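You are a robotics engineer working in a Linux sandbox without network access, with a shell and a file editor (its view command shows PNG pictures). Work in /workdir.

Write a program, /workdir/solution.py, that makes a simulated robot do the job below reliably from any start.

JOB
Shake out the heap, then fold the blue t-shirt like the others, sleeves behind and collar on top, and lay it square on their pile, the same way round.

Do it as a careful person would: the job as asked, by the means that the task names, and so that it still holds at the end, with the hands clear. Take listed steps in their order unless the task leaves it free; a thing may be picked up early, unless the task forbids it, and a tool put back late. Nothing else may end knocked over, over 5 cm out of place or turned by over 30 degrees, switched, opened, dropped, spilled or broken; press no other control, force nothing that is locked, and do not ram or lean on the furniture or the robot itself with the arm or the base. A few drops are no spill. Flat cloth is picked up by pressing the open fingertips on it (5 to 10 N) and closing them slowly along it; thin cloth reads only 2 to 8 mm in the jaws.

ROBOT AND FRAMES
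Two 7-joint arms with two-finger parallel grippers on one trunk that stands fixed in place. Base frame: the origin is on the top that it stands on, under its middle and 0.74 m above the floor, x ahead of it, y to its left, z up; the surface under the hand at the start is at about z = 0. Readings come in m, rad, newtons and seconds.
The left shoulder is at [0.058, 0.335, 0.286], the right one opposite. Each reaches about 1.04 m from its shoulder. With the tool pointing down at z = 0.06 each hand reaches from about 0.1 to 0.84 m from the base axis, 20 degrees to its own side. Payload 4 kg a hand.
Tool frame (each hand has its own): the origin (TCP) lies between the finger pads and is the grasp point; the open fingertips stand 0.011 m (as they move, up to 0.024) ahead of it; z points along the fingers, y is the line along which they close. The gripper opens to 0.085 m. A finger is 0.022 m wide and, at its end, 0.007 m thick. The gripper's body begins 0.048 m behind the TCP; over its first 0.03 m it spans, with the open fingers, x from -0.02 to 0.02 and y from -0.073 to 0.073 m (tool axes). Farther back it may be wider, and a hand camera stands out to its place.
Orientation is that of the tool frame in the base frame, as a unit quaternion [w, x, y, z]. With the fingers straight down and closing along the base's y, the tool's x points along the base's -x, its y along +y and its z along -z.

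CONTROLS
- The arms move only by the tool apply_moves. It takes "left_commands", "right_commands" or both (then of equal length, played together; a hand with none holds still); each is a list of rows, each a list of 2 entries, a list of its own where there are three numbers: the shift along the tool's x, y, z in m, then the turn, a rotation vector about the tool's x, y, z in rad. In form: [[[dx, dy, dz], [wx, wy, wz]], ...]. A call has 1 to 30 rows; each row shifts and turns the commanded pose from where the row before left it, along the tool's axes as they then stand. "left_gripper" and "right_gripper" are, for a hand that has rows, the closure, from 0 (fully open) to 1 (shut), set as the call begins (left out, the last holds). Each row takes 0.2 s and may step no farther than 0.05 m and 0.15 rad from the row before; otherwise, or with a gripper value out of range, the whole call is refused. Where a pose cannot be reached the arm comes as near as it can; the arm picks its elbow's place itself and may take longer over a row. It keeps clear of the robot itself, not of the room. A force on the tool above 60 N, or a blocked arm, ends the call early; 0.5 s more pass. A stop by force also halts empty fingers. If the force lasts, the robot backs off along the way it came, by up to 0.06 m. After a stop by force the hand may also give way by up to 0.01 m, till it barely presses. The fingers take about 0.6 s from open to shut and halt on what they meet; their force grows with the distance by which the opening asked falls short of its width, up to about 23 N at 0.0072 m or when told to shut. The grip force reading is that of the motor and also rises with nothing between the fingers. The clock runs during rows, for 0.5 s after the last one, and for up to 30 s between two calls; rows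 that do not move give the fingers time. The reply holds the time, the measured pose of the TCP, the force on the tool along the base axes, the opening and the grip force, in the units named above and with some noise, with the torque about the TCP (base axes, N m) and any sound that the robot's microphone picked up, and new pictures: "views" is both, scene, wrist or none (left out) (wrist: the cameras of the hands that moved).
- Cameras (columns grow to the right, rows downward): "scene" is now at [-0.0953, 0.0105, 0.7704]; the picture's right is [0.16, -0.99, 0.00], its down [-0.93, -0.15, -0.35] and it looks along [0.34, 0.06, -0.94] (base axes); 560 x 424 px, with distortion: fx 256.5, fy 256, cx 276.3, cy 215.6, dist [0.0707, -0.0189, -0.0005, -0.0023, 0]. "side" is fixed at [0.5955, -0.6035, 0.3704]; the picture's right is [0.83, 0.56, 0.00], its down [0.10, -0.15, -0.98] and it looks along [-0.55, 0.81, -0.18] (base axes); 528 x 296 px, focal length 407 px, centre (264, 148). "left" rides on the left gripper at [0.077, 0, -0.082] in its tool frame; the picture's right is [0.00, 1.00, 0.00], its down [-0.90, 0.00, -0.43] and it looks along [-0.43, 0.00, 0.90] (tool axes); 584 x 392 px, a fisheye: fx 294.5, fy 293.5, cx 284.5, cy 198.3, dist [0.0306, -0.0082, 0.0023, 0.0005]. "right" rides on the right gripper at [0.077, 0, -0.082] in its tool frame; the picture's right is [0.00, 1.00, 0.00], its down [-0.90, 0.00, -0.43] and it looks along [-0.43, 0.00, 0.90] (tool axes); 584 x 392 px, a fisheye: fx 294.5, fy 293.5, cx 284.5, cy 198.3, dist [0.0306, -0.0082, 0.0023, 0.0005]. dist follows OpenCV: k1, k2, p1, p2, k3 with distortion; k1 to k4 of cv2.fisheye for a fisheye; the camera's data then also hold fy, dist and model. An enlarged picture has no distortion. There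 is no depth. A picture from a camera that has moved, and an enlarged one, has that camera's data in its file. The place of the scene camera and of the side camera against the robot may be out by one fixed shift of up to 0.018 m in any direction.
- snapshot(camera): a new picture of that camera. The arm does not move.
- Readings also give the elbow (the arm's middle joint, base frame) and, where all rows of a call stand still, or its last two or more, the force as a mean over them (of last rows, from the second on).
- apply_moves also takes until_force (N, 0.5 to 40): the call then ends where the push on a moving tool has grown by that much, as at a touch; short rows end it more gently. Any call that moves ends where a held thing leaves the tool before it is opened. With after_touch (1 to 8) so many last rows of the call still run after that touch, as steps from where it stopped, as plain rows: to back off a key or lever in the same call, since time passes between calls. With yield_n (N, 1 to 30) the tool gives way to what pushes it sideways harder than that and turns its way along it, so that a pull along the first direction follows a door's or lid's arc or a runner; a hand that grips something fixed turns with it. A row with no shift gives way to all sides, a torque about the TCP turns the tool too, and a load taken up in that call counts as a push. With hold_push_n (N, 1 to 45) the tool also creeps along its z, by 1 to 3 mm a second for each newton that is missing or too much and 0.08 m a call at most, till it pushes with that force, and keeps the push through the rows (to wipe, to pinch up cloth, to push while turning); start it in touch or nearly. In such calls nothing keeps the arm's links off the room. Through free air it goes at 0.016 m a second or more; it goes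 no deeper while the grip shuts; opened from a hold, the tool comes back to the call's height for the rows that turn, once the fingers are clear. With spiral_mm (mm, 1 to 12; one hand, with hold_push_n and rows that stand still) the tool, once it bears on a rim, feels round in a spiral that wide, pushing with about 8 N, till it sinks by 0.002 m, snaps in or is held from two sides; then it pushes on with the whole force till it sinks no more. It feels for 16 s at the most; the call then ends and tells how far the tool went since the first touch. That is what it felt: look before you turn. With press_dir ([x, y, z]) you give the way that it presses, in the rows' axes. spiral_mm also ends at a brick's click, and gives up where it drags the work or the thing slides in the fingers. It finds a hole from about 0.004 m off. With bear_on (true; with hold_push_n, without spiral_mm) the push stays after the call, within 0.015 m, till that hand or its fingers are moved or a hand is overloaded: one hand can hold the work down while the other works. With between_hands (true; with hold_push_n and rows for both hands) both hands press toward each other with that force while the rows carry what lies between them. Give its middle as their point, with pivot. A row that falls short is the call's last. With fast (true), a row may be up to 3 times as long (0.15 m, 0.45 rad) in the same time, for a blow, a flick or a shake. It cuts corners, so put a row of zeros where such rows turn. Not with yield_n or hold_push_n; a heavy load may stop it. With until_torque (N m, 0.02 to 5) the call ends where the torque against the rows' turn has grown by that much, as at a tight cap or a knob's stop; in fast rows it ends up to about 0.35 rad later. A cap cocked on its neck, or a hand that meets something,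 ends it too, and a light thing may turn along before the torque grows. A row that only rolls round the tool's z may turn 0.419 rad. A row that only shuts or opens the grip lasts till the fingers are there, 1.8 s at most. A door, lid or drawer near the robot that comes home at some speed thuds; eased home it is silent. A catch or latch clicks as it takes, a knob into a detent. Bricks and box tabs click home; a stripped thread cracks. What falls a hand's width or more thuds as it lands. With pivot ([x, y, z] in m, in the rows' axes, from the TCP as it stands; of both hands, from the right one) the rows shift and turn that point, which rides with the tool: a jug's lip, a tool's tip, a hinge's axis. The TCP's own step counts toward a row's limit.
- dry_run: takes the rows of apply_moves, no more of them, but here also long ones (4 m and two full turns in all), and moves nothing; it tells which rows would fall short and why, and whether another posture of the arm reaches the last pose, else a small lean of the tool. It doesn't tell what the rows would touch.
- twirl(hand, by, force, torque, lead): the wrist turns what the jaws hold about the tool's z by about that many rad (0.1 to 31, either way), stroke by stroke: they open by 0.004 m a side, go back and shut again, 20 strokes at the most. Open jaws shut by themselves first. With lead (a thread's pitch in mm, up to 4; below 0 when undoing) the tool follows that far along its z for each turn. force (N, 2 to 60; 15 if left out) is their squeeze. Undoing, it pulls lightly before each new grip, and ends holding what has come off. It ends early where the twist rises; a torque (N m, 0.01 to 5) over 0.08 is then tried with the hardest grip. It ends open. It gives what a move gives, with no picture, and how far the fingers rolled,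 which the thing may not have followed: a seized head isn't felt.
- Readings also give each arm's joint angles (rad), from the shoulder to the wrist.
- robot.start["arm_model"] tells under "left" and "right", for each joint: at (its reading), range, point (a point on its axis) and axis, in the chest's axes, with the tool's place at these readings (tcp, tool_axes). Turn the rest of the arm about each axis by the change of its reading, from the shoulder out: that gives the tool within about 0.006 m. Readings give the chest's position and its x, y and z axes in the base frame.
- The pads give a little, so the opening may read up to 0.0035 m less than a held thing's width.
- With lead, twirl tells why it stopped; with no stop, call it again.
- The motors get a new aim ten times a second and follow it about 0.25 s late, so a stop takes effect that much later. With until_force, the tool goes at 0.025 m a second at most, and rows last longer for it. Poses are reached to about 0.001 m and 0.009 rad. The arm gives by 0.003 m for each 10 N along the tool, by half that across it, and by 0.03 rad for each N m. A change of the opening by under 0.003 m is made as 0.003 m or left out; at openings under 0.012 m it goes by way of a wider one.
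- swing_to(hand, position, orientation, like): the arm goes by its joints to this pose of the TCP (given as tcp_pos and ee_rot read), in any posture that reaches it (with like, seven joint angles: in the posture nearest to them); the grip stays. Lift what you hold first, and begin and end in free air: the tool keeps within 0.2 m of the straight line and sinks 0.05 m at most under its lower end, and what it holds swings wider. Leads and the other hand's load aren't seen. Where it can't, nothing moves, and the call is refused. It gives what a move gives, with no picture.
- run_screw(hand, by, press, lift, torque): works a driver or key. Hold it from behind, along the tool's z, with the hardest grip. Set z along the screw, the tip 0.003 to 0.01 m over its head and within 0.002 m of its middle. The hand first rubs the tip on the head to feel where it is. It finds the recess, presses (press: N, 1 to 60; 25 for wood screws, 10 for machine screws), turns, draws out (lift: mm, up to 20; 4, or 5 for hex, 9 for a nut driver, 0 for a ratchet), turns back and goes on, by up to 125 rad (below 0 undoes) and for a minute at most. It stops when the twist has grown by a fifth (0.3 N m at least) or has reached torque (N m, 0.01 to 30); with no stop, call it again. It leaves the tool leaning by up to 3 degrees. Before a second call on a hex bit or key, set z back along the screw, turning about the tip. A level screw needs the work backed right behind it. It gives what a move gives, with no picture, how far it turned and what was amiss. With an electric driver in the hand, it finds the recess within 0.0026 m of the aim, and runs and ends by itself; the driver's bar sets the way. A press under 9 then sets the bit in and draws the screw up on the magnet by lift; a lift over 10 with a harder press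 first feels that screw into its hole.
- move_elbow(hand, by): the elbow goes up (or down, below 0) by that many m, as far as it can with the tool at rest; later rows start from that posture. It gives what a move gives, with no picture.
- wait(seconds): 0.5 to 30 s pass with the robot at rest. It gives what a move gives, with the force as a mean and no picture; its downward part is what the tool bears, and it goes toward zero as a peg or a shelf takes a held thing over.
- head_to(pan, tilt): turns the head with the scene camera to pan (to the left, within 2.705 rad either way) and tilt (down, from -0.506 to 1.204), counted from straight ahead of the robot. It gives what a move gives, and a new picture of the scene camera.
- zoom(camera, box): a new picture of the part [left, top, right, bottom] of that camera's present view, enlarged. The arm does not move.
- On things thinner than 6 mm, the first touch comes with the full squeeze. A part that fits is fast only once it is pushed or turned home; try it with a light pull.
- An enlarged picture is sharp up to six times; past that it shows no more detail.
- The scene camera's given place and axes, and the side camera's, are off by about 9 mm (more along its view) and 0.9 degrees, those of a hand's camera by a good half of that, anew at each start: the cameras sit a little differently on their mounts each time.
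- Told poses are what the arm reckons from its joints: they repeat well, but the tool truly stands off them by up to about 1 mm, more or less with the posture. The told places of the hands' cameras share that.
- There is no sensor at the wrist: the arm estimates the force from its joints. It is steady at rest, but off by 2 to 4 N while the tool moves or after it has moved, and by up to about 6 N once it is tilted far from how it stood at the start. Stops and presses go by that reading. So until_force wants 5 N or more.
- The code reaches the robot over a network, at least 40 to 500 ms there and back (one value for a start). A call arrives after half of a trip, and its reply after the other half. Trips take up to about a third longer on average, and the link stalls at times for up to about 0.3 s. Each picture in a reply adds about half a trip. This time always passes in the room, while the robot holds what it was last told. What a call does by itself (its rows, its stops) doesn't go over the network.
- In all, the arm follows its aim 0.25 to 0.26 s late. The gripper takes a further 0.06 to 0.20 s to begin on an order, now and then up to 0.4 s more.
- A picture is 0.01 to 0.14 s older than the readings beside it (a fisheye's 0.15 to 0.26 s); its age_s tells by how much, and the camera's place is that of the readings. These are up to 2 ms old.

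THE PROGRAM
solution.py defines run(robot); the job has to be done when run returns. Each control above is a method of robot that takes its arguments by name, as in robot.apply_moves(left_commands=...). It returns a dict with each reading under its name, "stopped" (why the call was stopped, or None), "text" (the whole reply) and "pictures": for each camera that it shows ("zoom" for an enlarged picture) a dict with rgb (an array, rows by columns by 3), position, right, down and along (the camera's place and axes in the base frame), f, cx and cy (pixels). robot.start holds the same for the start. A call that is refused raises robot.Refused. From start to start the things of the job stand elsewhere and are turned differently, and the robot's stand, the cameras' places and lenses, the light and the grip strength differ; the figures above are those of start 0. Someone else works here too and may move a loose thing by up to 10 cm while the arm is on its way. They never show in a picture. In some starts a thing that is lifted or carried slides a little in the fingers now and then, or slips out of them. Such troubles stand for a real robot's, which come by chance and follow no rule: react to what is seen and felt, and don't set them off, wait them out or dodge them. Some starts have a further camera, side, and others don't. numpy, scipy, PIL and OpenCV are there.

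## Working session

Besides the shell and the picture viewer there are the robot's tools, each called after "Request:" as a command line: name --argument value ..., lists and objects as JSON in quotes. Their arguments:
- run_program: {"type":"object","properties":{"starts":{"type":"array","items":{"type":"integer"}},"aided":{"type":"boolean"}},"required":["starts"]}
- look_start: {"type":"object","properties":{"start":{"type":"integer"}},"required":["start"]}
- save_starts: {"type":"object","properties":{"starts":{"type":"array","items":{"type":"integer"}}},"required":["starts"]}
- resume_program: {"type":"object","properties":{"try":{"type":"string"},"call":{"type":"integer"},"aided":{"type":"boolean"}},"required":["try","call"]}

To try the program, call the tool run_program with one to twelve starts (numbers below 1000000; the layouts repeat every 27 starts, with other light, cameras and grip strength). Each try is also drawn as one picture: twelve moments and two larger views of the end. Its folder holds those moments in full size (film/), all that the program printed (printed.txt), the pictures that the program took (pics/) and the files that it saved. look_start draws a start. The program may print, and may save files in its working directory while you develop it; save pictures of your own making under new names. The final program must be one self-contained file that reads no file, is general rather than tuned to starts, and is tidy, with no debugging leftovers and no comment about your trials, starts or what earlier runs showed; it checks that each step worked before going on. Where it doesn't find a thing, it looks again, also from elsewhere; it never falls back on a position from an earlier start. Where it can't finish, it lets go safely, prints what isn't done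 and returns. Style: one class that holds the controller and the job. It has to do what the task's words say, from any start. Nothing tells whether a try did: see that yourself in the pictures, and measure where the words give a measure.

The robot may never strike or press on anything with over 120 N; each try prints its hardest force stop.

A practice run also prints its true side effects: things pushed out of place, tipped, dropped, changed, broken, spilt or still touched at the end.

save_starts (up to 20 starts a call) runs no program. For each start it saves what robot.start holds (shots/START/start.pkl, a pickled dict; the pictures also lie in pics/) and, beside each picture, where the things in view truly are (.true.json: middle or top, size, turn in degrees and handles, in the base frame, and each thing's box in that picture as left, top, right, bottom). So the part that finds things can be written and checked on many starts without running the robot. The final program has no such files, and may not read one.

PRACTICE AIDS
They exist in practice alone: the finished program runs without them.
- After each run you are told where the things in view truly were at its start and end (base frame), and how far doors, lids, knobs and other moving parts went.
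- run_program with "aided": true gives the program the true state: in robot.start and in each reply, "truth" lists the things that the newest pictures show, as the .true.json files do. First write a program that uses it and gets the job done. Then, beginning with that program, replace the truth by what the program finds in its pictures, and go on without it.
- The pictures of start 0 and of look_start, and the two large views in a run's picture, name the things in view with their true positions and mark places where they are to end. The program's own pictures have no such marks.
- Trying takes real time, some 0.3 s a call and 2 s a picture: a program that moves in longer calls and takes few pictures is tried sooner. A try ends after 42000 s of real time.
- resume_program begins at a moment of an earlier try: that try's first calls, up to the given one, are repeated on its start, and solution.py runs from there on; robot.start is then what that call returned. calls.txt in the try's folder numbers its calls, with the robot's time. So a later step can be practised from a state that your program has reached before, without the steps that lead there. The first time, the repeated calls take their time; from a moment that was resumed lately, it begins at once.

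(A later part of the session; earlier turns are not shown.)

```bash
cd /workdir/dev; cat src/b_motion*
```

```text
    # ---- Planning: the fingertips' way is given, the arms' postures along it are chosen ----

    def azimuth(self, hand, place):
        return bearing(np.asarray(place)[..., :2] - self.shoulder[hand][:2])

    def posture(self, hand, joints):
        """The tool's pose at these joint angles, the joints' axes, and balls that stand for the arm."""
        model = self.model[hand]
        turns = Rotation.from_rotvec(((joints - model.at)[..., None] * model.axis).reshape(-1, 3)).as_matrix()
        frame, place = np.broadcast_to(np.eye(3), (*joints.shape[:-1], 3, 3)), self.chest
        points, hinges = [], []
        for turn, link, axis in zip(np.moveaxis(turns.reshape(*joints.shape, 3, 3), -3, 0),
                                    np.diff(model.point, axis=0, prepend=0), model.axis):
            place = place + frame @ link
            points.append(place), hinges.append(frame @ axis)
            frame = frame @ turn
        tcp, axes = place + frame @ (model.tcp - model.point[6]), frame @ model.tool_axes.T
        balls = [tcp[..., None, :] + HAND_BALLS[:, :3] @ np.swapaxes(axes, -1, -2),
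                 points[5][..., None, :] + np.linspace(0.25, 1, 4)[:, None] * (points[3] - points[5])[..., None, :],
                 points[1][..., None, :] + UPPER_ARM_BALLS[:, :2] @ np.stack([(points[3] - points[1]) / UPPER_ARM, hinges[1]], -2)]
        return SimpleNamespace(joints=joints, tcp=tcp, axes=axes, points=np.stack(points, -2), hinges=np.stack(hinges, -2),
                               balls=np.concatenate(balls, -2))

    def elbow_up(self, hand, route):
        """Rough joint angles along a route, with the tool upright and the arm in front of the mast."""
        arm = route[:, :3] + (0, 0, WRIST_TO_TCP + TCP_TO_TIP) - self.shoulder[hand]
        azimuth, radius = np.unwrap(bearing(arm)), np.maximum(length(arm[:, :2]), 0.26)
        behind = (SIDE[hand] * route[route[:, 0] < 0.1, 1].sum() < 0) & (SIDE[hand] * azimuth < -1.48)
        azimuth[behind], radius[behind] = -1.75 * SIDE[hand], 0.53
        chord = np.minimum(np.hypot(radius, arm[:, 2]), 0.68)
        pitch = np.arctan2(radius, arm[:, 2]) - np.arccos((UPPER_ARM ** 2 + chord ** 2 - FOREARM ** 2) / (2 * UPPER_ARM * chord))
        bend = np.arccos((chord ** 2 - UPPER_ARM ** 2 - FOREARM ** 2) / (2 * UPPER_ARM * FOREARM))
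        spin, zero = np.sign(self.model[hand].axis[0, 2]), 0 * pitch
        return np.stack([spin * azimuth, pitch, zero, bend, zero, np.pi - pitch - bend, spin * (route[:, 3] - azimuth - np.pi)], -1)

    @staticmethod
    def overlap(balls, radii, others, other_radii):
        """How far each ball comes too near to the nearest of the others."""
        squares = (balls ** 2).sum(-1)[..., None] + (others ** 2).sum(-1)[..., None, :] - 2 * balls @ np.swapaxes(others, -1, -2)
        return np.maximum(0.012 + radii - (np.sqrt(np.abs(squares)) - other_radii).min(-1), 0) / 0.004

    @staticmethod
    def headroom(balls, things):
        """How far each ball of an arm is from the things and, unless it stands for a finger, from the table."""
        gaps = [np.maximum(box_distance(thing, balls[..., :2]), balls[..., 2] - thing.height) for thing in things]
        return np.min(gaps + [balls[..., 2] + np.where(np.arange(len(ARM_RADII)) < 4, 1, 0.008)], 0) - ARM_RADII

    def strain(self, hand, arm, route, things):
        """What speaks against an arm's postures along a route, as residuals for each waypoint."""
        _, jaws, down = np.moveaxis(arm.axes, -1, 0)
        limits, tilt = self.model[hand].range + JOINT_MARGINS, down + np.c_[route[:, 4:6], np.sqrt(1 - length(route[:, 4:6]) ** 2)]
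        excess = np.concatenate([
            (np.abs(arm.joints - limits.mean(1)) - np.ptp(limits, axis=1) / 2) / 0.04,
            (0.6 - np.hypot(arm.joints[..., [1, 5]], np.cos(arm.joints[..., [2, 4]]))) / 0.08,
            (0.016 - self.headroom(arm.balls, things)) / 0.004, (down[..., 2:] + np.cos(STEEPEST_LEAN)) / 0.04], -1)
        return np.concatenate([
            (arm.tcp + TCP_TO_TIP * down - route[:, :3]) / (0.003 + route[:, 9:10] * (1, 1, 0.3)),
            tilt / route[:, 7:8], (tilt[..., :2] * unit(route[:, 3])).sum(-1, keepdims=True) * route[:, 10:],
            wrap(bearing(jaws) - np.pi / 2 - route[:, 3])[..., None] / route[:, 6:7], jaws[..., 2:] / route[:, 8:9],
            arm.joints[..., [4, 6]] / 6, np.maximum(excess, 0),
            self.overlap(arm.balls[..., :18, :], ARM_RADII[:18], self.body[:, :3], self.body[:, 3]),
            self.overlap(arm.balls[..., :10, :], ARM_RADII[:10], arm.balls[..., 16:, :], ARM_RADII[16:])], -1)

    def draft(self, routes, onward=False, handicap=0):
        """A rough plan, with more waypoints between the given ones. Onward ones start from the arms' present postures."""
        keys = [0]
        for step in np.abs(np.diff(np.array(list(routes.values())), axis=1)).max(0):
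            keys.append(keys[-1] + int(max(length(step[:3]) / 0.11, step[3] / 0.7)) + 1)
        plan = SimpleNamespace(hands=tuple(routes), keys=keys, onward=onward, handicap=handicap, routes={}, arms={})
        for hand, route in routes.items():
            route, column = np.array(route), self.shoulder[hand][:2]
            table = np.c_[route, np.minimum(length(route[:, :2] - column), 0.3), route[:, 6] == FREE[0]]
            *dense, least, free = (np.interp(np.arange(keys[-1] + 1), keys, entry) for entry in table.T)
            plan.routes[hand] = dense = np.transpose(dense)
            dense[:, :2] += (np.maximum(least - length(dense[:, :2] - column), 0) * (free > 0))[:, None] * unit(self.azimuth(hand, dense))
            joints = self.elbow_up(hand, dense)
            if onward:
                joints[:, 1] *= np.sign(np.cos(self.joints(hand)[2]))
                joints += self.joints(hand) - joints[0]
            plan.arms[hand] = self.posture(hand, joints)
        return plan

    def refine(self, plan, things, rounds):
        """Fits a plan's joint angles to its routes by damped Gauss-Newton steps.

        The arms follow rows with the least joint motion, so swinging an elbow round under a still tool is costly here."""
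        joints = np.hstack([plan.arms[hand].joints for hand in plan.hands])
        count, width = joints.shape
        parts = {hand: slice(7 * index, 7 * index + 7) for index, hand in enumerate(plan.hands)}
        idle = [self.posture(hand, self.joints(hand)).balls for hand in HANDS if hand not in parts]
        nudges, index = np.vstack([np.zeros(width), 1e-4 * np.eye(width)])[:, None], np.arange(count)

        def judge(candidate):
            arms = {hand: self.posture(hand, (candidate + nudges)[..., part]) for hand, part in parts.items()}
            one, other = [arm.balls for arm in arms.values()] + idle
            misses = [arm.tcp + TCP_TO_TIP * arm.axes[..., 2] - plan.routes[hand][:, :3] for hand, arm in arms.items()]
            terms = np.concatenate([self.strain(hand, arm, plan.routes[hand], things) for hand, arm in arms.items()]
                                   + [(misses[0] - misses[-1]) / 0.007, self.overlap(one, ARM_RADII, other, ARM_RADII)], -1)
            stiffness = np.tile(np.eye(width) / 0.5 ** 2, (count - 1, 1, 1))
            for hand, arm in arms.items():
                points, hinges = ((entry[0, 1:] + entry[0, :-1]) / 2 for entry in (arm.points, arm.hinges))
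                swing = np.linalg.svd(np.concatenate([np.cross(hinges, points), hinges], -1))[0][..., -1] / 0.04
                stiffness[:, parts[hand], parts[hand]] += swing[:, None] * swing[..., None]
            steps = np.diff(candidate, axis=0)
            pulls = np.einsum("nij,nj->ni", stiffness, steps)
            return (terms[0] ** 2).sum() + (pulls * steps).sum(), terms, stiffness, pulls

        best, damping = judge(joints), 100.0
        for _ in range(rounds):
            cost, terms, stiffness, pulls = best
            slopes = (terms[1:] - terms[0]) / 1e-4
            normal = np.zeros((count, width, count, width))
            normal[index, :, index] = np.einsum("inm,jnm->nij", slopes, slopes) + damping * np.eye(width)
            normal[0, :, 0] += 1e9 * plan.onward * np.eye(width)
            for first, second in itertools.product((0, 1), repeat=2):
                normal[index[:-1] + first, :, index[:-1] + second] += stiffness * (-1) ** (first + second)
            gradient = np.einsum("inm,nm->ni", slopes, terms[0]) - np.diff(pulls, axis=0, prepend=0, append=0)
            step = np.linalg.solve(normal.reshape(joints.size, -1), -gradient.ravel()).reshape(joints.shape)
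            step /= np.maximum(np.abs(step).max(1, keepdims=True) / 0.25, 1)
            trial = judge(joints + step)
            steps = np.diff(joints + step, axis=0)
            gain = cost - (trial[1][0] ** 2).sum() - np.einsum("ni,nij,nj", steps, stiffness, steps)
            if gain > 0:
                joints, best = joints + step, trial
            damping *= 1 / 3 if gain > 0 else 5
            if 0 < gain < 0.003 * cost and damping < 10 or damping > 1e6:
                break
        plan.cost, plan.strain, plan.terms, plan.clear = best[0], (best[1][0] ** 2).sum(-1).max(), best[1][0], True
        for hand, part in parts.items():
            plan.arms[hand] = arm = self.posture(hand, joints[:, part])
            miss = (plan.routes[hand][:, :3] - TCP_TO_TIP * arm.axes[..., 2] - arm.tcp) * (plan.routes[hand][:, 9:10] == 0)
            arm.tcp = arm.tcp + miss
            plan.clear &= length(miss).max() < 0.02 and self.headroom(arm.balls + miss[:, None], things).min() > 0.004
        return plan

    def easiest(self, drafts, things):
        """The best of some drafts, refined. After failures, the less easy ones get their chance."""
        for plan in drafts:
            plan.handicap += 30 * self.failures.total() * self.chance.random()
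        for rounds, kept in ((12, 5), (40, 2), (80, 1)):
            drafts = sorted((self.refine(plan, things, rounds) for plan in drafts), key=lambda plan: plan.cost + plan.handicap)[:kept]
        return drafts[0]

    def parked(self, hand, near=None):
        """The waypoint off to the side, with the wrist rolled as it is at the waypoint near."""
        roll = 0 if near is None else np.clip(near[3] - self.azimuth(hand, near) - np.pi, -2.6, 2.6)
        return waypoint(PARK[hand], PARK_HEIGHT, self.azimuth(hand, PARK[hand]) + np.pi + roll, FREE)

    def drafts(self, choices, back=True, flip=np.pi):
        """Drafts from the parking places along each choice of routes, for all flips of the yaws that the wrists allow."""
        found = []
        for routes in choices:
            variants = []
            for hand, route in routes.items():
                route = np.array(route)
                roll = self.elbow_up(hand, route)[route[:, 6] < LOOSE[0], 6] * np.sign(self.model[hand].axis[0, 2])
                turns = [turn for turn in flip * np.arange(-6, 7) if np.abs(roll + turn).max() < 3.6]
                flipped = [route + turn * np.eye(route.shape[1])[3] for turn in turns or [-flip * np.round(roll.mean() / flip)]]
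                variants.append([[self.parked(hand, r[0]), *r] + [self.parked(hand, r[-1])] * back for r in flipped])
            found += [self.draft(dict(zip(routes, variant))) for variant in itertools.product(*variants)]
        return found

    @staticmethod
    def with_return(plan, *stretches):
        """A plan that goes on backward through some stretches of its own, each given by two waypoints."""
        back = [index for first, last in stretches for index in range(plan.keys[first], plan.keys[last] - 1, -1)]
        order = [*range(plan.keys[-1] + 1), *back]
        plan.keys = [position for position, index in enumerate(order) if index in plan.keys]
        plan.arms = {hand: SimpleNamespace(**{name: values[order] for name, values in vars(arm).items()})
                     for hand, arm in plan.arms.items()}
        return plan

    # ---- Moving ----

    def call(self, control, **arguments):
        try:
            reply = getattr(self.robot, control)(**arguments)
        except self.robot.Refused as refusal:
            self.state = self.robot.wait(seconds=0.5)
            raise Blocked(f"{control} was refused: {refusal}") from refusal
        if "left_tcp_pos" in reply:
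            self.state = reply
        return reply

    def joints(self, hand):
        return np.array(self.state[hand + "_joint angles"])

    def pose(self, hand):
        return np.array(self.state[hand + "_tcp_pos"]), Rotation.from_quat(np.roll(self.state[hand + "_ee_rot"], -1))

    def here(self, hand):
        """The hand's present pose as a waypoint."""
        tcp, rotation = self.pose(hand)
        _, jaws, down = rotation.as_matrix().T
        usual = self.azimuth(hand, tcp) + np.pi + np.sign(self.model[hand].axis[0, 2]) * self.joints(hand)[4::2].sum()
        tip = tcp + TCP_TO_TIP * down
        return waypoint(tip[:2], tip[2], usual + wrap(bearing(jaws) - np.pi / 2 - usual), CARRY, -down[:2])

    def rows(self, poses, step):
        """Rows from where the hands stand through poses, a list of (TCP, rotation) for each hand."""
        rows = {hand: [] for hand in poses}
        last = {hand: self.pose(hand) for hand in poses}
        for goals in zip(*poses.values()):
            moves = {hand: (goal[0] - last[hand][0], (last[hand][1].inv() * goal[1]).as_rotvec())
                     for hand, goal in zip(poses, goals)}
            count = int(max(max(length(shift) / step, length(turn) / max(3 * step, 0.1)) for shift, turn in moves.values())) + 1
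            for hand, goal in zip(poses, goals):
                shift, turn = moves[hand]
                frames = last[hand][1] * Rotation.from_rotvec(np.arange(count)[:, None] / count * turn)
                rows[hand] += [[row.tolist(), (turn / count).tolist()] for row in frames.inv().apply(shift / count)]
                last[hand] = goal
        return rows

    def move(self, poses, step=0.049, gap=None, rest=0, **options):
        """Moves through poses after some rows of rest; gap sets the jaws as the move begins. A load goes in short stages."""
        rows = self.rows(poses, step)
        rows = {hand: [[[0, 0, 0], [0, 0, 0]]] * rest + rows[hand] for hand in rows}
        if gap is not None:
            options.update({hand + "_gripper": max(1 - gap / FULL_GAP, 0) for hand in rows})
        count, loaded = len(next(iter(rows.values()))), min(self.state[hand + "_finger_gap"] for hand in rows) < 0.012
        stage = 8 if "until_force" in options else 10 if loaded else 30
        for part in np.array_split(np.arange(count), -(-count // stage)):
            reply = self.call("apply_moves", **{hand + "_commands": [rows[hand][i] for i in part] for hand in rows}, **options)
            if reply["stopped"] or "out of reach" in reply["text"]:
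                break
        return reply

    def shifted(self, shifts):
        """Poses for moves of the hands, by lists of shifts from where they stand."""
        return {hand: [(self.pose(hand)[0] + shift, self.pose(hand)[1]) for shift in shifts[hand]] for hand in shifts}

    @staticmethod
    def stretch_of(plan, first, last):
        """A plan's poses from its waypoint first to its waypoint last, forward or backward, without the first."""
        sense = 1 if last > first else -1
        span = range(plan.keys[first] + sense, plan.keys[last] + sense, sense)
        return {hand: [(arm.tcp[i], Rotation.from_matrix(arm.axes[i])) for i in span] for hand, arm in plan.arms.items()}

    def travel(self, poses, **options):
        """Moves through poses to the last one, even if something slips from the jaws or an arm lags on the way."""
        for _ in range(3):
            reply = self.move(poses, **options)
            gaps = self.nearest(poses)
            if gaps[-1] < 0.015 and not reply["stopped"]:
                return reply
            if reply["stopped"] and "left the tool" not in reply["stopped"]:
                break
            poses = {hand: poses[hand][min(gaps.argmin() + 1, len(gaps) - 1):] for hand in poses}
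        raise Blocked(reply["stopped"] or "an arm fell short")

    def follow(self, plan, first, last, **options):
        return self.travel(self.stretch_of(plan, first, last), **options)

    def nearest(self, poses):
        """How far the hands are from each of some poses."""
        return np.max([length([tcp for tcp, _ in poses[hand]] - self.pose(hand)[0]) for hand in poses], 0)

    def retrace(self, plan, first, last):
        """Goes back to a plan's waypoint first, from wherever the hands stand on the way to its waypoint last."""
        poses = self.stretch_of(plan, last, first)
        nearest = self.nearest(poses).argmin()
        self.travel({hand: poses[hand][nearest:] for hand in poses}, step=0.035)

    def withdraw(self, plan, first):
        """Takes the empty hands along the rest of a plan. If an arm sticks, they go on by their joints, stage by stage."""
        last = len(plan.keys) - 1
        try:
            self.follow(plan, first, last)
        except Blocked:
            reached = plan.keys[first] + 1 + self.nearest(self.stretch_of(plan, first, last)).argmin()
            for index, hand in itertools.product([key for key in plan.keys if key >= reached], plan.hands):
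                with suppress(Blocked):
                    self.swing(hand, plan.arms[hand], index)
            self.park()

    def swing(self, hand, arm, index=0):
        """Takes an arm by its joints to one of its planned postures."""
        orientation = np.roll(Rotation.from_matrix(arm.axes[index]).as_quat(), 1)
        return self.call("swing_to", hand=hand, position=arm.tcp[index].tolist(), orientation=orientation.tolist(),
                         like=arm.joints[index].tolist())

    def set_out(self, plan, **options):
        """Takes the parked hands to a plan's first waypoint."""
        if not plan.clear:
            raise Blocked("there is no room for the hands")
        for hand, arm in plan.arms.items():
            self.swing(hand, arm)
        return self.follow(plan, 0, 1, **options)

    def park(self):
        """Lets go, lifts the hands clear and takes them aside, if need be by way of a place in front."""
        def away():
            return sorted((hand for hand in HANDS if length(self.pose(hand)[0][:2] - PARK[hand]) > 0.03),
                          key=lambda hand: -SIDE[hand] * self.pose(hand)[0][1])

        for hand in away():
            rise = max(0.2 - self.pose(hand)[0][2], 0)
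            self.move(self.shifted({hand: [(0, 0, rise)]}), gap=max(self.state[hand + "_finger_gap"], 0.03), rest=1)
        for via in (None, None, (0.15, 0.1), (0.4, 0.1), (0.4, 0.3)):
            for hand in away():
                goal = self.parked(hand, self.here(hand))
                stops = [goal] if via is None else [waypoint(np.multiply(via, (1, SIDE[hand])), 0.3, np.pi, FREE), goal]
                for stop in stops:
                    with suppress(Blocked):
                        self.swing(hand, self.posture(hand, self.elbow_up(hand, stop[None])))
        if away():
            raise Unfinished("an arm is stuck")
```

```bash
cd /workdir/dev; cat src/c_see* src/d_room*
```

```text
    # ---- Pictures ----

    def picture(self, camera, around=None):
        """A new picture, enlarged to what shows the points around, if any are given."""
        picture = dict(self.call("snapshot", camera=camera)["pictures"][camera], camera=camera)
        return picture if around is None else self.enlarged(picture, around)

    def enlarged(self, picture, around):
        pixels = self.project(picture, np.asarray(around, float))
        size = np.array(picture["rgb"].shape[1::-1])
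        half = np.minimum((np.ptp(pixels, axis=0) / size).max(), 1) * size / 2
        middle = np.clip((pixels.min(0) + pixels.max(0)) / 2, half, size - half)
        reply = self.call("zoom", camera=picture["camera"], box=np.r_[middle - half, middle + half].astype(int).tolist())
        return dict(reply["pictures"]["zoom"], camera=picture["camera"])

    def in_camera(self, picture, points, mount):
        """Points in a camera's true axes. Its mount's error is a turn, an offset, and a shift against the robot."""
        turn, offset, shift = mount[picture["camera"]].reshape(3, 3)
        axes = np.array([picture["right"], picture["down"], picture["along"]])
        return ((points - picture["position"] - shift) @ axes.T - offset) @ Rotation.from_rotvec(turn).as_matrix()

    def project(self, picture, points):
        x, y, z = np.moveaxis(self.in_camera(picture, points, self.mount), -1, 0)
        k = picture.get("dist", np.zeros(5))
        if picture.get("model") == "fisheye":
            angle = np.arctan2(np.hypot(x, y), z)
            scale = angle * np.polyval([*k[3::-1], 1], angle ** 2) / np.maximum(np.hypot(x, y), 1e-9)
            x, y, seen = x * scale, y * scale, angle < 1.2
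        else:
            x, y = x / np.maximum(z, 1e-3), y / np.maximum(z, 1e-3)
            r2 = x * x + y * y
            scale, seen = np.polyval([k[4], k[1], k[0], 1], r2), r2 < 2.5
            x, y = (x * scale + 2 * k[2] * x * y + k[3] * (r2 + 2 * x * x),
                    y * scale + 2 * k[3] * x * y + k[2] * (r2 + 2 * y * y))
        pixels = np.stack([picture["f"] * x + picture["cx"], picture.get("fy", picture["f"]) * y + picture["cy"]], -1)
        return np.where(seen[..., None], pixels, -1e3)

    def sample(self, picture, points):
        """The colours that a picture shows at a grid of points, and where it shows them at all."""
        pixels = self.project(picture, points).astype(np.float32)
        colours = cv2.remap(picture["rgb"].astype(np.float32), pixels, None, cv2.INTER_LINEAR, borderMode=cv2.BORDER_REPLICATE)
        return colours, np.all((pixels >= 0) & (pixels <= np.array(picture["rgb"].shape[1::-1]) - 1), -1)

    def top_view(self, picture, area, cell, height=0.0):
        """A picture laid on a level rectangle: its colours, where they are valid, and each cell's place."""
        steps = [np.arange(-half, half + cell / 2, cell) for half in area.half]
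        places = area.centre + turned(np.stack(np.meshgrid(*steps), -1), area.angle)
        return *self.sample(picture, lifted(places, height)), places

    @staticmethod
    def blue(colours):
        red, green, blue = np.moveaxis(colours, -1, 0)
        return (blue > 1.35 * red + 8) & (green > 1.25 * red + 4)

    @staticmethod
    def yellow(colours):
        red, green, blue = np.moveaxis(colours, -1, 0)
        return (green > 1.55 * blue + 8) & (green > 0.72 * red) & (red > 60)

    @staticmethod
    def blob(mask):
        """The largest patch of a mask with its holes filled."""
        mask = cv2.morphologyEx(mask.astype(np.uint8), cv2.MORPH_OPEN, np.ones((3, 3), np.uint8))
        contours = cv2.findContours(mask, cv2.RETR_EXTERNAL, cv2.CHAIN_APPROX_NONE)[0]
        largest = sorted(contours, key=cv2.contourArea)[-1:]
        return cv2.drawContours(np.zeros_like(mask), largest, -1, 1, cv2.FILLED) > 0

    @staticmethod
    def hull(mask):
        mask = mask.astype(np.uint8)
        return (cv2.fillConvexPoly(mask, cv2.convexHull(cv2.findNonZero(mask)), 1) if mask.any() else mask) > 0

    # ---- Calibration: the table's grain must fall on the same places in all pictures ----

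    def grain(self, picture, area, cell):
        colours, seen, places = self.top_view(picture, area, cell)
        light = np.log(colours.mean(-1) + 5)
        plain = seen & ~self.blue(colours) & ~self.yellow(colours) & (box_distance(self.table, places) < -0.01)
        plain &= np.abs(light - np.median(light[plain])) < 0.4
        plain &= (self.clearance(places, []) > 0.01) & (box_distance(self.basin, places) > 0.04)
        detail = cv2.GaussianBlur(light, (0, 0), 1.0) - cv2.GaussianBlur(light, (0, 0), 4.0)
        return np.clip(detail, -0.03, 0.03), cv2.erode(plain.astype(np.uint8), np.ones((11, 11), np.uint8)) > 0, places

    @staticmethod
    def matches(first, second, search, size=40):
        """Patches of one grain map found again in another: both places, and how sharply each way is told."""
        (detail, plain, places), (other, other_plain, _) = first, second
        cell, found, sums = length(places[0, 1] - places[0, 0]), [], []
        for row, column in itertools.product(*(range(search, n - size - search, size // 2) for n in detail.shape)):
            patch = np.s_[row:row + size, column:column + size]
            if plain[patch].all() and other_plain[patch].all():
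                window = other[row - search:row + size + search, column - search:column + size + search]
                sums.append(cv2.matchTemplate(window, detail[patch], cv2.TM_CCOEFF_NORMED))
                _, peak, _, (x, y) = cv2.minMaxLoc(sums[-1])
                if peak < 0.5 or not (0 < x < 2 * search and 0 < y < 2 * search):
                    continue
                slope = np.array(np.gradient(sums[-1][y - 1:y + 2, x - 1:x + 2]))[::-1, 1, 1]
                near = sums[-1][y - 1:y + 2, x - 1:x + 2]
                mixed = (near[0, 2] + near[2, 0] - near[0, 0] - near[2, 2]) / 4
                curve = np.array([[2 * peak - near[1, 0] - near[1, 2], mixed], [mixed, 2 * peak - near[0, 1] - near[2, 1]]])
                if np.linalg.eigvalsh(curve)[0] > 0.003:
                    shift = np.array([x, y]) - search + np.clip(np.linalg.solve(curve, slope), -1, 1)
                    place = places[patch].mean((0, 1))
                    found.append((place, place + shift * cell, np.linalg.cholesky(curve).T))
        return found

    def on_table(self, picture, places, mount):
        """Where what was put at these places comes to lie under other mounts."""
        rays = self.in_camera(picture, lifted(places, 0), self.mount)
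        frame = self.in_camera(picture, np.vstack([np.zeros(3), np.eye(3)]), mount)
        back = np.linalg.inv(frame[1:] - frame[0])
        eye, rays = -frame[0] @ back, rays @ back
        return eye[:2] - rays[:, :2] * eye[2] / rays[:, 2:]

    def calibrate(self, overviews, close_ups):
        """Fits the cameras' mounts; returns whether enough patches of grain tie the hands' cameras to the head's."""
        area, cell = box((0.15, 0), 0, (0.6, 0.6)), 0.002
        spread = {camera: np.repeat([0.009, 0.006, 0.008] if camera == "scene" else [0.005, 0.003, 1e-5], 3)
                  for camera in self.mount}
        pictures = overviews + close_ups

        def mounts(values):
            return {camera: part * spread[camera] for camera, part in zip(spread, values.reshape(-1, 9))}

        def misfits(values):
            return np.concatenate([np.zeros((0, 2))] + [np.einsum("nij,nj->ni", sharpness, self.on_table(
                one, here, mounts(values)) - self.on_table(other, there, mounts(values))) / (0.2 * cell)
                for one, other, here, there, sharpness in pairs])

        def residuals(values, tolerance):
            misfit = misfits(values)
            size = length(misfit)[:, None] / tolerance + 1e-9
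            return np.r_[values, (misfit * np.sqrt(np.log1p(size ** 2)) / size).ravel()]

        values = np.zeros(9 * len(spread))
        for search, tolerances in ((24, (8, 3, 1.5)), (8, (2, 1))):
            maps, pairs = [self.grain(picture, area, cell) for picture in pictures], []
            for i, j in itertools.combinations(range(len(pictures)), 2):
                found = self.matches(maps[i], maps[j], search)
                if found:
                    pairs.append((pictures[i], pictures[j], *map(np.array, zip(*found))))
            for tolerance in tolerances:
                values = least_squares(residuals, values, args=(tolerance,), max_nfev=12).x
            ties = [(one["camera"] == "scene") != (other["camera"] == "scene") for one, other, here, *_ in pairs for _ in here]
            agreeing = ((length(misfits(values)) < 1.5) & np.array(ties, bool)).sum()
            self.mount = mounts(values)
        return agreeing >= 25

    # ---- Finding the table, the basin and the pile ----

    @staticmethod
    def best_rectangle(score, places, seed, angles):
        """The rectangle round the seed that holds the greatest sum of a score map."""
        cell, side = length(places[0, 1] - places[0, 0]), max(score.shape)
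        centre = (seed - places[0, 0]) / cell
        best = (-np.inf,)
        for angle in angles:
            basis = turned(np.eye(2), angle).T
            upright = cv2.warpAffine(score.astype(np.float32), np.c_[basis, centre - basis.sum(1) * (side - 0.5)],
                                     (2 * side, 2 * side), flags=cv2.INTER_LINEAR | cv2.WARP_INVERSE_MAP)
            sums = cv2.integral(upright - 1e-3)
            low, high = np.full(2, side - 12), np.full(2, side + 12)
            for axis in (0, 1) * 3:
                table = sums if axis == 0 else sums.T
                run = table[high[1 - axis]] - table[low[1 - axis]]
                low[axis], high[axis] = run[:side].argmin(), side + run[side:].argmax()
                total = run[high[axis]] - run[low[axis]]
            if total > best[0]:
                best = (total, box(seed + turned((low + high) / 2 - side, angle) * cell, angle, (high - low) / 2 * cell))
        return best[1]

    def fit_rectangle(self, score, places, seed):
        rough = self.best_rectangle(score, places, seed, np.radians(np.arange(0, 90, 5)))
        return self.best_rectangle(score, places, seed, rough.angle + np.radians(np.arange(-4, 4.1, 0.5)))

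    def find_table(self, pictures):
        """The table top is the rectangle that is coloured like the ground round the robot's middle."""
        total = count = 0
        for picture in pictures:
            colours, seen, places = self.top_view(picture, box((0.1, 0), 0, (0.9, 0.9)), 0.006)
            shade = np.log(cv2.GaussianBlur(colours, (0, 0), 1.0) + 5)
            shade -= np.median(shade[seen & (length(places - (0.08, 0.03)) < 0.25)], 0)
            light = shade.mean(-1)
            unlike = np.hypot(np.minimum(light, 0) / 0.33, length(shade - light[..., None]) / 0.14)
            cloth = self.blue(colours) | self.yellow(colours)
            total, count = total + np.clip(2 - 2 * unlike, -1, 0.7) * (seen & ~cloth), count + seen
        return self.fit_rectangle(total / np.maximum(count, 1), places, np.array([0.15, 0.0]))

    def find_basin(self, picture, near, radius):
        """The basin shows four edges at its rim and four dark grooves at its foot. Returns how clear they are, and the basin."""
        def search(centre, reach, cell, angles):
            best, layers, (long, short) = (-np.inf,), [], np.round((BASIN_HALF - 0.002) / cell).astype(int)
            for height, blur, darkest in ((BASIN_HEIGHT, 0.8, 0.5), (0.003, 0.003 / cell, 0.8)):
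                colours, seen, places = self.top_view(picture, box(centre, 0, (reach + 0.2,) * 2), cell, height)
                light = np.log(colours.mean(-1) + 20)
                free = seen & (box_distance(self.table, places) < 0.12) & ~self.blue(colours) & ~self.yellow(colours)
                layers += [cv2.GaussianBlur(light, (0, 0), blur), free & (light > np.median(light[free]) - darkest)]
            layers, middle = np.dstack(layers).astype(np.float32), (len(seen) - 1) / 2
            inside = np.abs(np.arange(len(seen)) - middle) * cell <= reach
            for angle in angles:
                warp = cv2.getRotationMatrix2D((middle, middle), np.degrees(angle), 1)
                rim, rim_free, foot, foot_free = np.moveaxis(cv2.warpAffine(layers, warp, seen.shape), -1, 0)
                score = 0
                for axis, offset, run in ((1, long, short), (0, short, long)):
                    edge = np.abs(np.gradient(rim, axis=axis)) - np.abs(np.gradient(rim, axis=1 - axis))
                    groove = sum(np.roll(foot, sense * round(0.012 / cell), axis) - foot for sense in (-1, 1))
                    for line in (np.clip(edge, 0, 0.05) * rim_free + 0.001, np.clip(groove, 0, 0.15) * foot_free + 0.03):
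                        line = np.log(cv2.blur(line, (int(1.7 * run) | 1, 3) if axis == 0 else (3, int(1.7 * run) | 1)))
                        score = score + np.roll(line, offset, axis) + np.roll(line, -offset, axis)
                row, column = np.unravel_index(np.where(np.outer(inside, inside), score, -np.inf).argmax(), seen.shape)
                if score[row, column] > best[0]:
                    best = (score[row, column], places.mean((0, 1)) + turned([column - middle, row - middle], angle) * cell, angle)
            return best

        _, centre, angle = search(near, radius, 0.004, np.radians(np.arange(0, 180, 3)))
        score, centre, angle = search(centre, 0.015, 0.002, angle + np.radians(np.arange(-3, 3.1, 0.5)))
        return np.exp(score / 8), box(centre, angle, BASIN_HALF, BASIN_HEIGHT)

    def find_pile(self, picture):
        """The pile's top as a rectangle whose angle points to its collar, or None."""
        colours, seen, places = self.top_view(picture, box((0, 0.1), 0, (0.7, 0.7)), 0.005, PILE_EDGE_HEIGHT)
        top = self.blob(self.yellow(colours) & seen & (box_distance(self.table, places) < 0.01))
        if not 0.02 < top.sum() * 0.005 ** 2 < 0.07:
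            return None
        seed = places[top].mean(0)
        colours, seen, places = self.top_view(picture, box(seed, 0, (0.18, 0.18)), 0.0015, PILE_EDGE_HEIGHT)
        pile = self.fit_rectangle(2.0 * self.blob(self.yellow(colours) & seen) - 1, places, seed)
        if pile.half[1] > pile.half[0]:
            pile = box(pile.centre, pile.angle + np.pi / 2, pile.half[::-1])
        light = np.log(self.top_view(picture, box(pile.centre, pile.angle, pile.half - (0.01, 0.03)), 0.001, PILE_EDGE_HEIGHT)[0].mean(-1) + 5)
        seams = np.abs(cv2.GaussianBlur(light, (0, 0), 2) - cv2.GaussianBlur(light, (0, 0), 6)).mean(0)
        collar = pile.angle + np.pi * (seams[:32].mean() > seams[-32:].mean())
        return box(pile.centre + COLLAR_RISE / 2 * unit(collar), wrap(collar), pile.half + (COLLAR_RISE / 2, 0), PILE_HEIGHT)

    # ---- Finding the shirt ----

    def find_print(self, colours, cloth, places):
        """Where on the cloth the print's yellow body shows, and its pale wings, which are its upper part. Either may be None."""
        body = self.yellow(colours) & cloth & (colours[..., 0] > 0.7 * colours[cloth, 2].sum() / max(cloth.sum(), 1))
        if self.blob(body).sum() * CELL ** 2 < 1e-4:
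            return None, None
        middle = places[body].mean(0)
        red = colours[..., 0]
        pale = cloth & ~self.blue(colours) & (colours[..., 2] > 0.7 * red) & (red > 0.6 * np.median(red[body]))
        wings = self.blob(pale & (length(places - middle) < 0.05))
        return middle, places[wings].mean(0) if wings.sum() * CELL ** 2 > 2e-4 else None

    def find_shirt(self, pictures, height=0.006):
        """The ground that the shirt covers in all of the pictures at once, or None."""
        covered, found = True, False
        for picture in pictures:
            colours, seen, places = self.top_view(picture, box(self.table.centre, 0, (0.78, 0.78)), CELL, height)
            yellow = self.yellow(colours) & (box_distance(self.pile, places) > 0.05) & (box_distance(self.table, places) < 0)
            cloth = (self.blue(colours) | yellow) & seen & (box_distance(self.table, places) < 0.05)
            cloth = self.blob(cv2.morphologyEx(cloth.astype(np.uint8), cv2.MORPH_CLOSE, np.ones((3, 3) if len(pictures) == 1 else (5, 5), np.uint8)))
            covered, found = covered & (cloth | ~seen | (colours.mean(-1) < 45)), found | cloth
        mask = self.blob(covered & found).astype(np.uint8)
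        if mask.sum() * CELL ** 2 < 0.04 * SHIRT_AREA:
            return None
        columns, rows = cv2.findContours(mask, cv2.RETR_EXTERNAL, cv2.CHAIN_APPROX_NONE)[0][0][:, 0].T
        outside, inside = (cv2.distanceTransform(part, cv2.DIST_L2, cv2.DIST_MASK_PRECISE) for part in (1 - mask, mask))
        emblem, wings = self.find_print(colours, cloth, places)
        return SimpleNamespace(
            mask=mask, places=places, points=places[mask > 0], rim=places[rows, columns], emblem=emblem, wings=wings,
            share=mask.sum() * CELL ** 2 / SHIRT_AREA, distance=(outside - inside + mask - 0.5) * CELL)

    @staticmethod
    def outside(shirt, points):
        """How far plane points lie outside the shirt, negative on it."""
        return map_coordinates(shirt.distance, np.moveaxis(points - shirt.places[0, 0], -1, 0)[::-1] / CELL, order=1, mode="nearest")

    def fit_shape(self, shirt, edge, guesses, tries=1):
        """Fits points of an outline to the shirt's. Returns the misfit, and the frame at the hem's middle facing the collar."""
        inner = edge * 0.8 + (0.03, 0)

        def misfit(pose):
            on_edge, within = (self.outside(shirt, pose[..., None, :2] + turned(part, pose[..., 2:])) for part in (edge, inner))
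            return np.minimum(np.abs(on_edge), 0.02).mean(-1) + np.clip(within, 0, 0.02).mean(-1)

        misfits, fits = misfit(guesses), []
        while np.isfinite(misfits).any() and len(fits) < tries:
            best = guesses[misfits.argmin()]
            misfits[np.abs(wrap(guesses[:, 2] - best[2])) < 0.4] = np.inf
            fit = minimize(misfit, best, method="Nelder-Mead", options=dict(
                initial_simplex=best + np.vstack([np.zeros(3), np.diag([0.01, 0.01, 0.05])]), xatol=3e-4, fatol=1e-5))
            fits.append((fit.fun, box(fit.x[:2], wrap(fit.x[2]), (0, 0))))
        return min(fits, key=lambda fit: fit[0], default=(np.inf, None))

    def fit_hem(self, shirt):
        """Fits the shirt's lower part, however the rest lies. An edge that the print comes near to is a fold, not the hem."""
        edge, rim = along_edges(OUTLINE, 90), shirt.rim[::3]
        one, other = (rim[i] for i in np.nonzero(np.abs(length(rim[:, None] - rim) - HEM_WIDTH + 0.01) < 0.025))
        guesses = np.c_[(one + other) / 2, bearing(other - one) + np.pi / 2]
        if shirt.emblem is not None:
            guesses = guesses[((shirt.emblem - guesses[:, :2]) * unit(guesses[:, 2])).sum(1) > 0.1]
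        return self.fit_shape(shirt, edge[edge[:, 0] < 0.16], guesses, 4)

    def fit_front(self, shirt):
        """Fits the shirt as lying face up, with each side spread or tucked under, and with its hem maybe turned over.

        The frame also tells which sides are spread, by how much the hem falls short, and what share of the rest is filled."""
        middle, fits = shirt.points.mean(0), []
        angles = bearing(shirt.emblem - middle) + np.arange(-0.8, 0.81, 0.04)
        guesses = np.c_[shirt.emblem - turned(PRINT_AT, angles), angles]
        for spread in ((), (1,), (-1,), (1, -1)):
            left, right = (1 if side in spread else CREASE for side in (1, -1))
            edge = along_edges(np.clip(OUTLINE, (0, -right), (1, left)), 140)
            firm = (edge[:, 0] > 0.06) & ((np.abs(edge[:, 0] - 0.31) > 0.085) | (np.abs(edge[:, 1]) < 0.105))
            misfit, frame = self.fit_shape(shirt, edge[firm], guesses)
            along, across = local(frame, shirt.points).T
            frame.short = along[np.abs(across) < 0.04].min(initial=0.1)
            edge[:, 0] = np.maximum(edge[:, 0], frame.short)
            frame.spread, frame.filled = spread, shirt.share * SHIRT_AREA / cv2.contourArea(edge.astype(np.float32))
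            fits.append((misfit, frame))
        return min(fits, key=lambda fit: fit[0])

    def flank(self, shirt, frame, side):
        """How far out a side of the shirt lies at the stations along it."""
        along, across = local(frame, shirt.points).T
        return np.array([(side * across[np.abs(along - station) < 0.01]).max(initial=0) for station in STATIONS])

    def has_moved(self, colour, before, after):
        """Whether a colour shows in new places; an arm can only hide it."""
        old, new = (colour(picture["rgb"].astype(np.float32)) for picture in (before, after))
        thing = self.blob(old)
        new &= after["rgb"].max(-1) > 0.6 * np.median(before["rgb"][thing].max(-1))
        new &= cv2.dilate(thing.astype(np.uint8), np.ones((41, 41), np.uint8)) > 0
        new &= cv2.dilate((old | thing).astype(np.uint8), np.ones((5, 5), np.uint8)) == 0
        return self.blob(new).sum() > 25

    # ---- Room on the table ----

    def clearance(self, points, things):
        """How far plane points lie from the robot's feet and from the things."""
        gaps = [length(points - self.shoulder[hand][:2]) - 0.05 for hand in HANDS]
        gaps += [box_distance(thing, points) for thing in (box((0, 0), 0, (0.09, 0.05)), self.pile, *things)]
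        return np.min(gaps, 0)

    def spots(self, outline, angles, basin):
        """For each angle the best place for a garment of this outline, as (handicap, place, angle). Sleeves need little room."""
        rim, found = along_edges(outline, 80), []
        sleeve = np.abs(rim[:, 1]) > 0.165
        grid = np.mgrid[0.27:0.55:0.0125, -0.25:0.2:0.0125].reshape(2, -1).T
        for angle in angles:
            offset = turned(rim.mean(0), angle)
            points = grid[:, None] + turned(rim, angle) - offset
            room = np.minimum(self.clearance(points, [basin]) + 0.015 * sleeve, 0.045 * sleeve - box_distance(self.table, points))
            reach = np.array([length(points[:, rim[:, 0] < 0.03] - self.shoulder[hand][:2]) for hand in HANDS])
            handicap = (600 * np.maximum(0.04 - room.min(1), 0) + 90 * length(grid - HANDIEST)
                        + 200 * np.maximum(0.22 - reach.min((0, 2)), 0) + 200 * np.maximum(reach.max((0, 2)) - 0.76, 0))
            found.append((handicap.min(), grid[handicap.argmin()] - offset, angle))
        return sorted(found, key=lambda spot: spot[0])

    def basin_ways(self, heap):
        """Ways to slide the basin along an edge of the table, those that leave the best room for the shirt first."""
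        def free(basin):
            return (box_distance(self.table, basin.centre) < -0.059 and box_distance(basin, heap).min() > 0.01
                    and self.clearance(along_edges(box_corners(basin), 60), []).min() > 0.025)

        ways, start, limit = [], local(self.table, self.basin.centre), self.table.half - 0.06
        square = self.basin.angle + wrap(4 * (self.table.angle - self.basin.angle)) / 4
        for axis, sense, turn in itertools.product((0, 1), (-1, 1), np.radians((0, -45, 45, -90, 90))):
            lane, forward = start.copy(), -np.sign(start[1 - axis]) * np.eye(2)[1 - axis]
            lane[axis] = sense * limit[axis]
            for run in np.arange(0.6, 0.1, -0.02) if length(lane - start) < 0.22 else ():
                way = [box(placed(self.table, lane + share * run * forward), square + share * turn, BASIN_HALF, BASIN_HEIGHT)
                       for share in np.linspace(0.05, 1, 10)]
                if all(map(free, way)):
                    handicap = np.mean([spot[0] for spot in self.spots(OUTLINE, np.radians((55, 85, 100)), way[-1])])
                    ways.append((handicap + 2 * abs(turn) + 5 * run, [self.basin, *way[::3]]))
                    break
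        return [way for _, way in sorted(ways, key=lambda entry: entry[0])]

    def basin_plan(self, way, things):
        """The easiest plan for sliding the basin through these poses by the middle of one of its walls."""
        choices = []
        for hand, wall in itertools.product(HANDS, range(4)):
            outward = [basin.angle + wall * np.pi / 2 for basin in way]
            grips = [(basin.centre + (BASIN_HALF[wall % 2] - 0.005) * unit(angle), angle + np.pi / 2)
                     for basin, angle in zip(way, outward)]
            if all(0.2 < length(place - self.shoulder[hand][:2]) < 0.75 for place, _ in grips):
                above = [waypoint(place, BASIN_HEIGHT + 0.05, yaw, FIXED) for place, yaw in (grips[0], grips[-1])]
                held = [waypoint(place, BASIN_HEIGHT - 0.024, yaw, FIXED) for place, yaw in grips]
                lookout = waypoint((grips[0][0] + way[0].centre) / 2, 0.27, grips[0][1], CARRY)
                choices.append({hand: [lookout, above[0], *held, above[1]]})
        return self.easiest(self.drafts(choices), things) if choices else None
```

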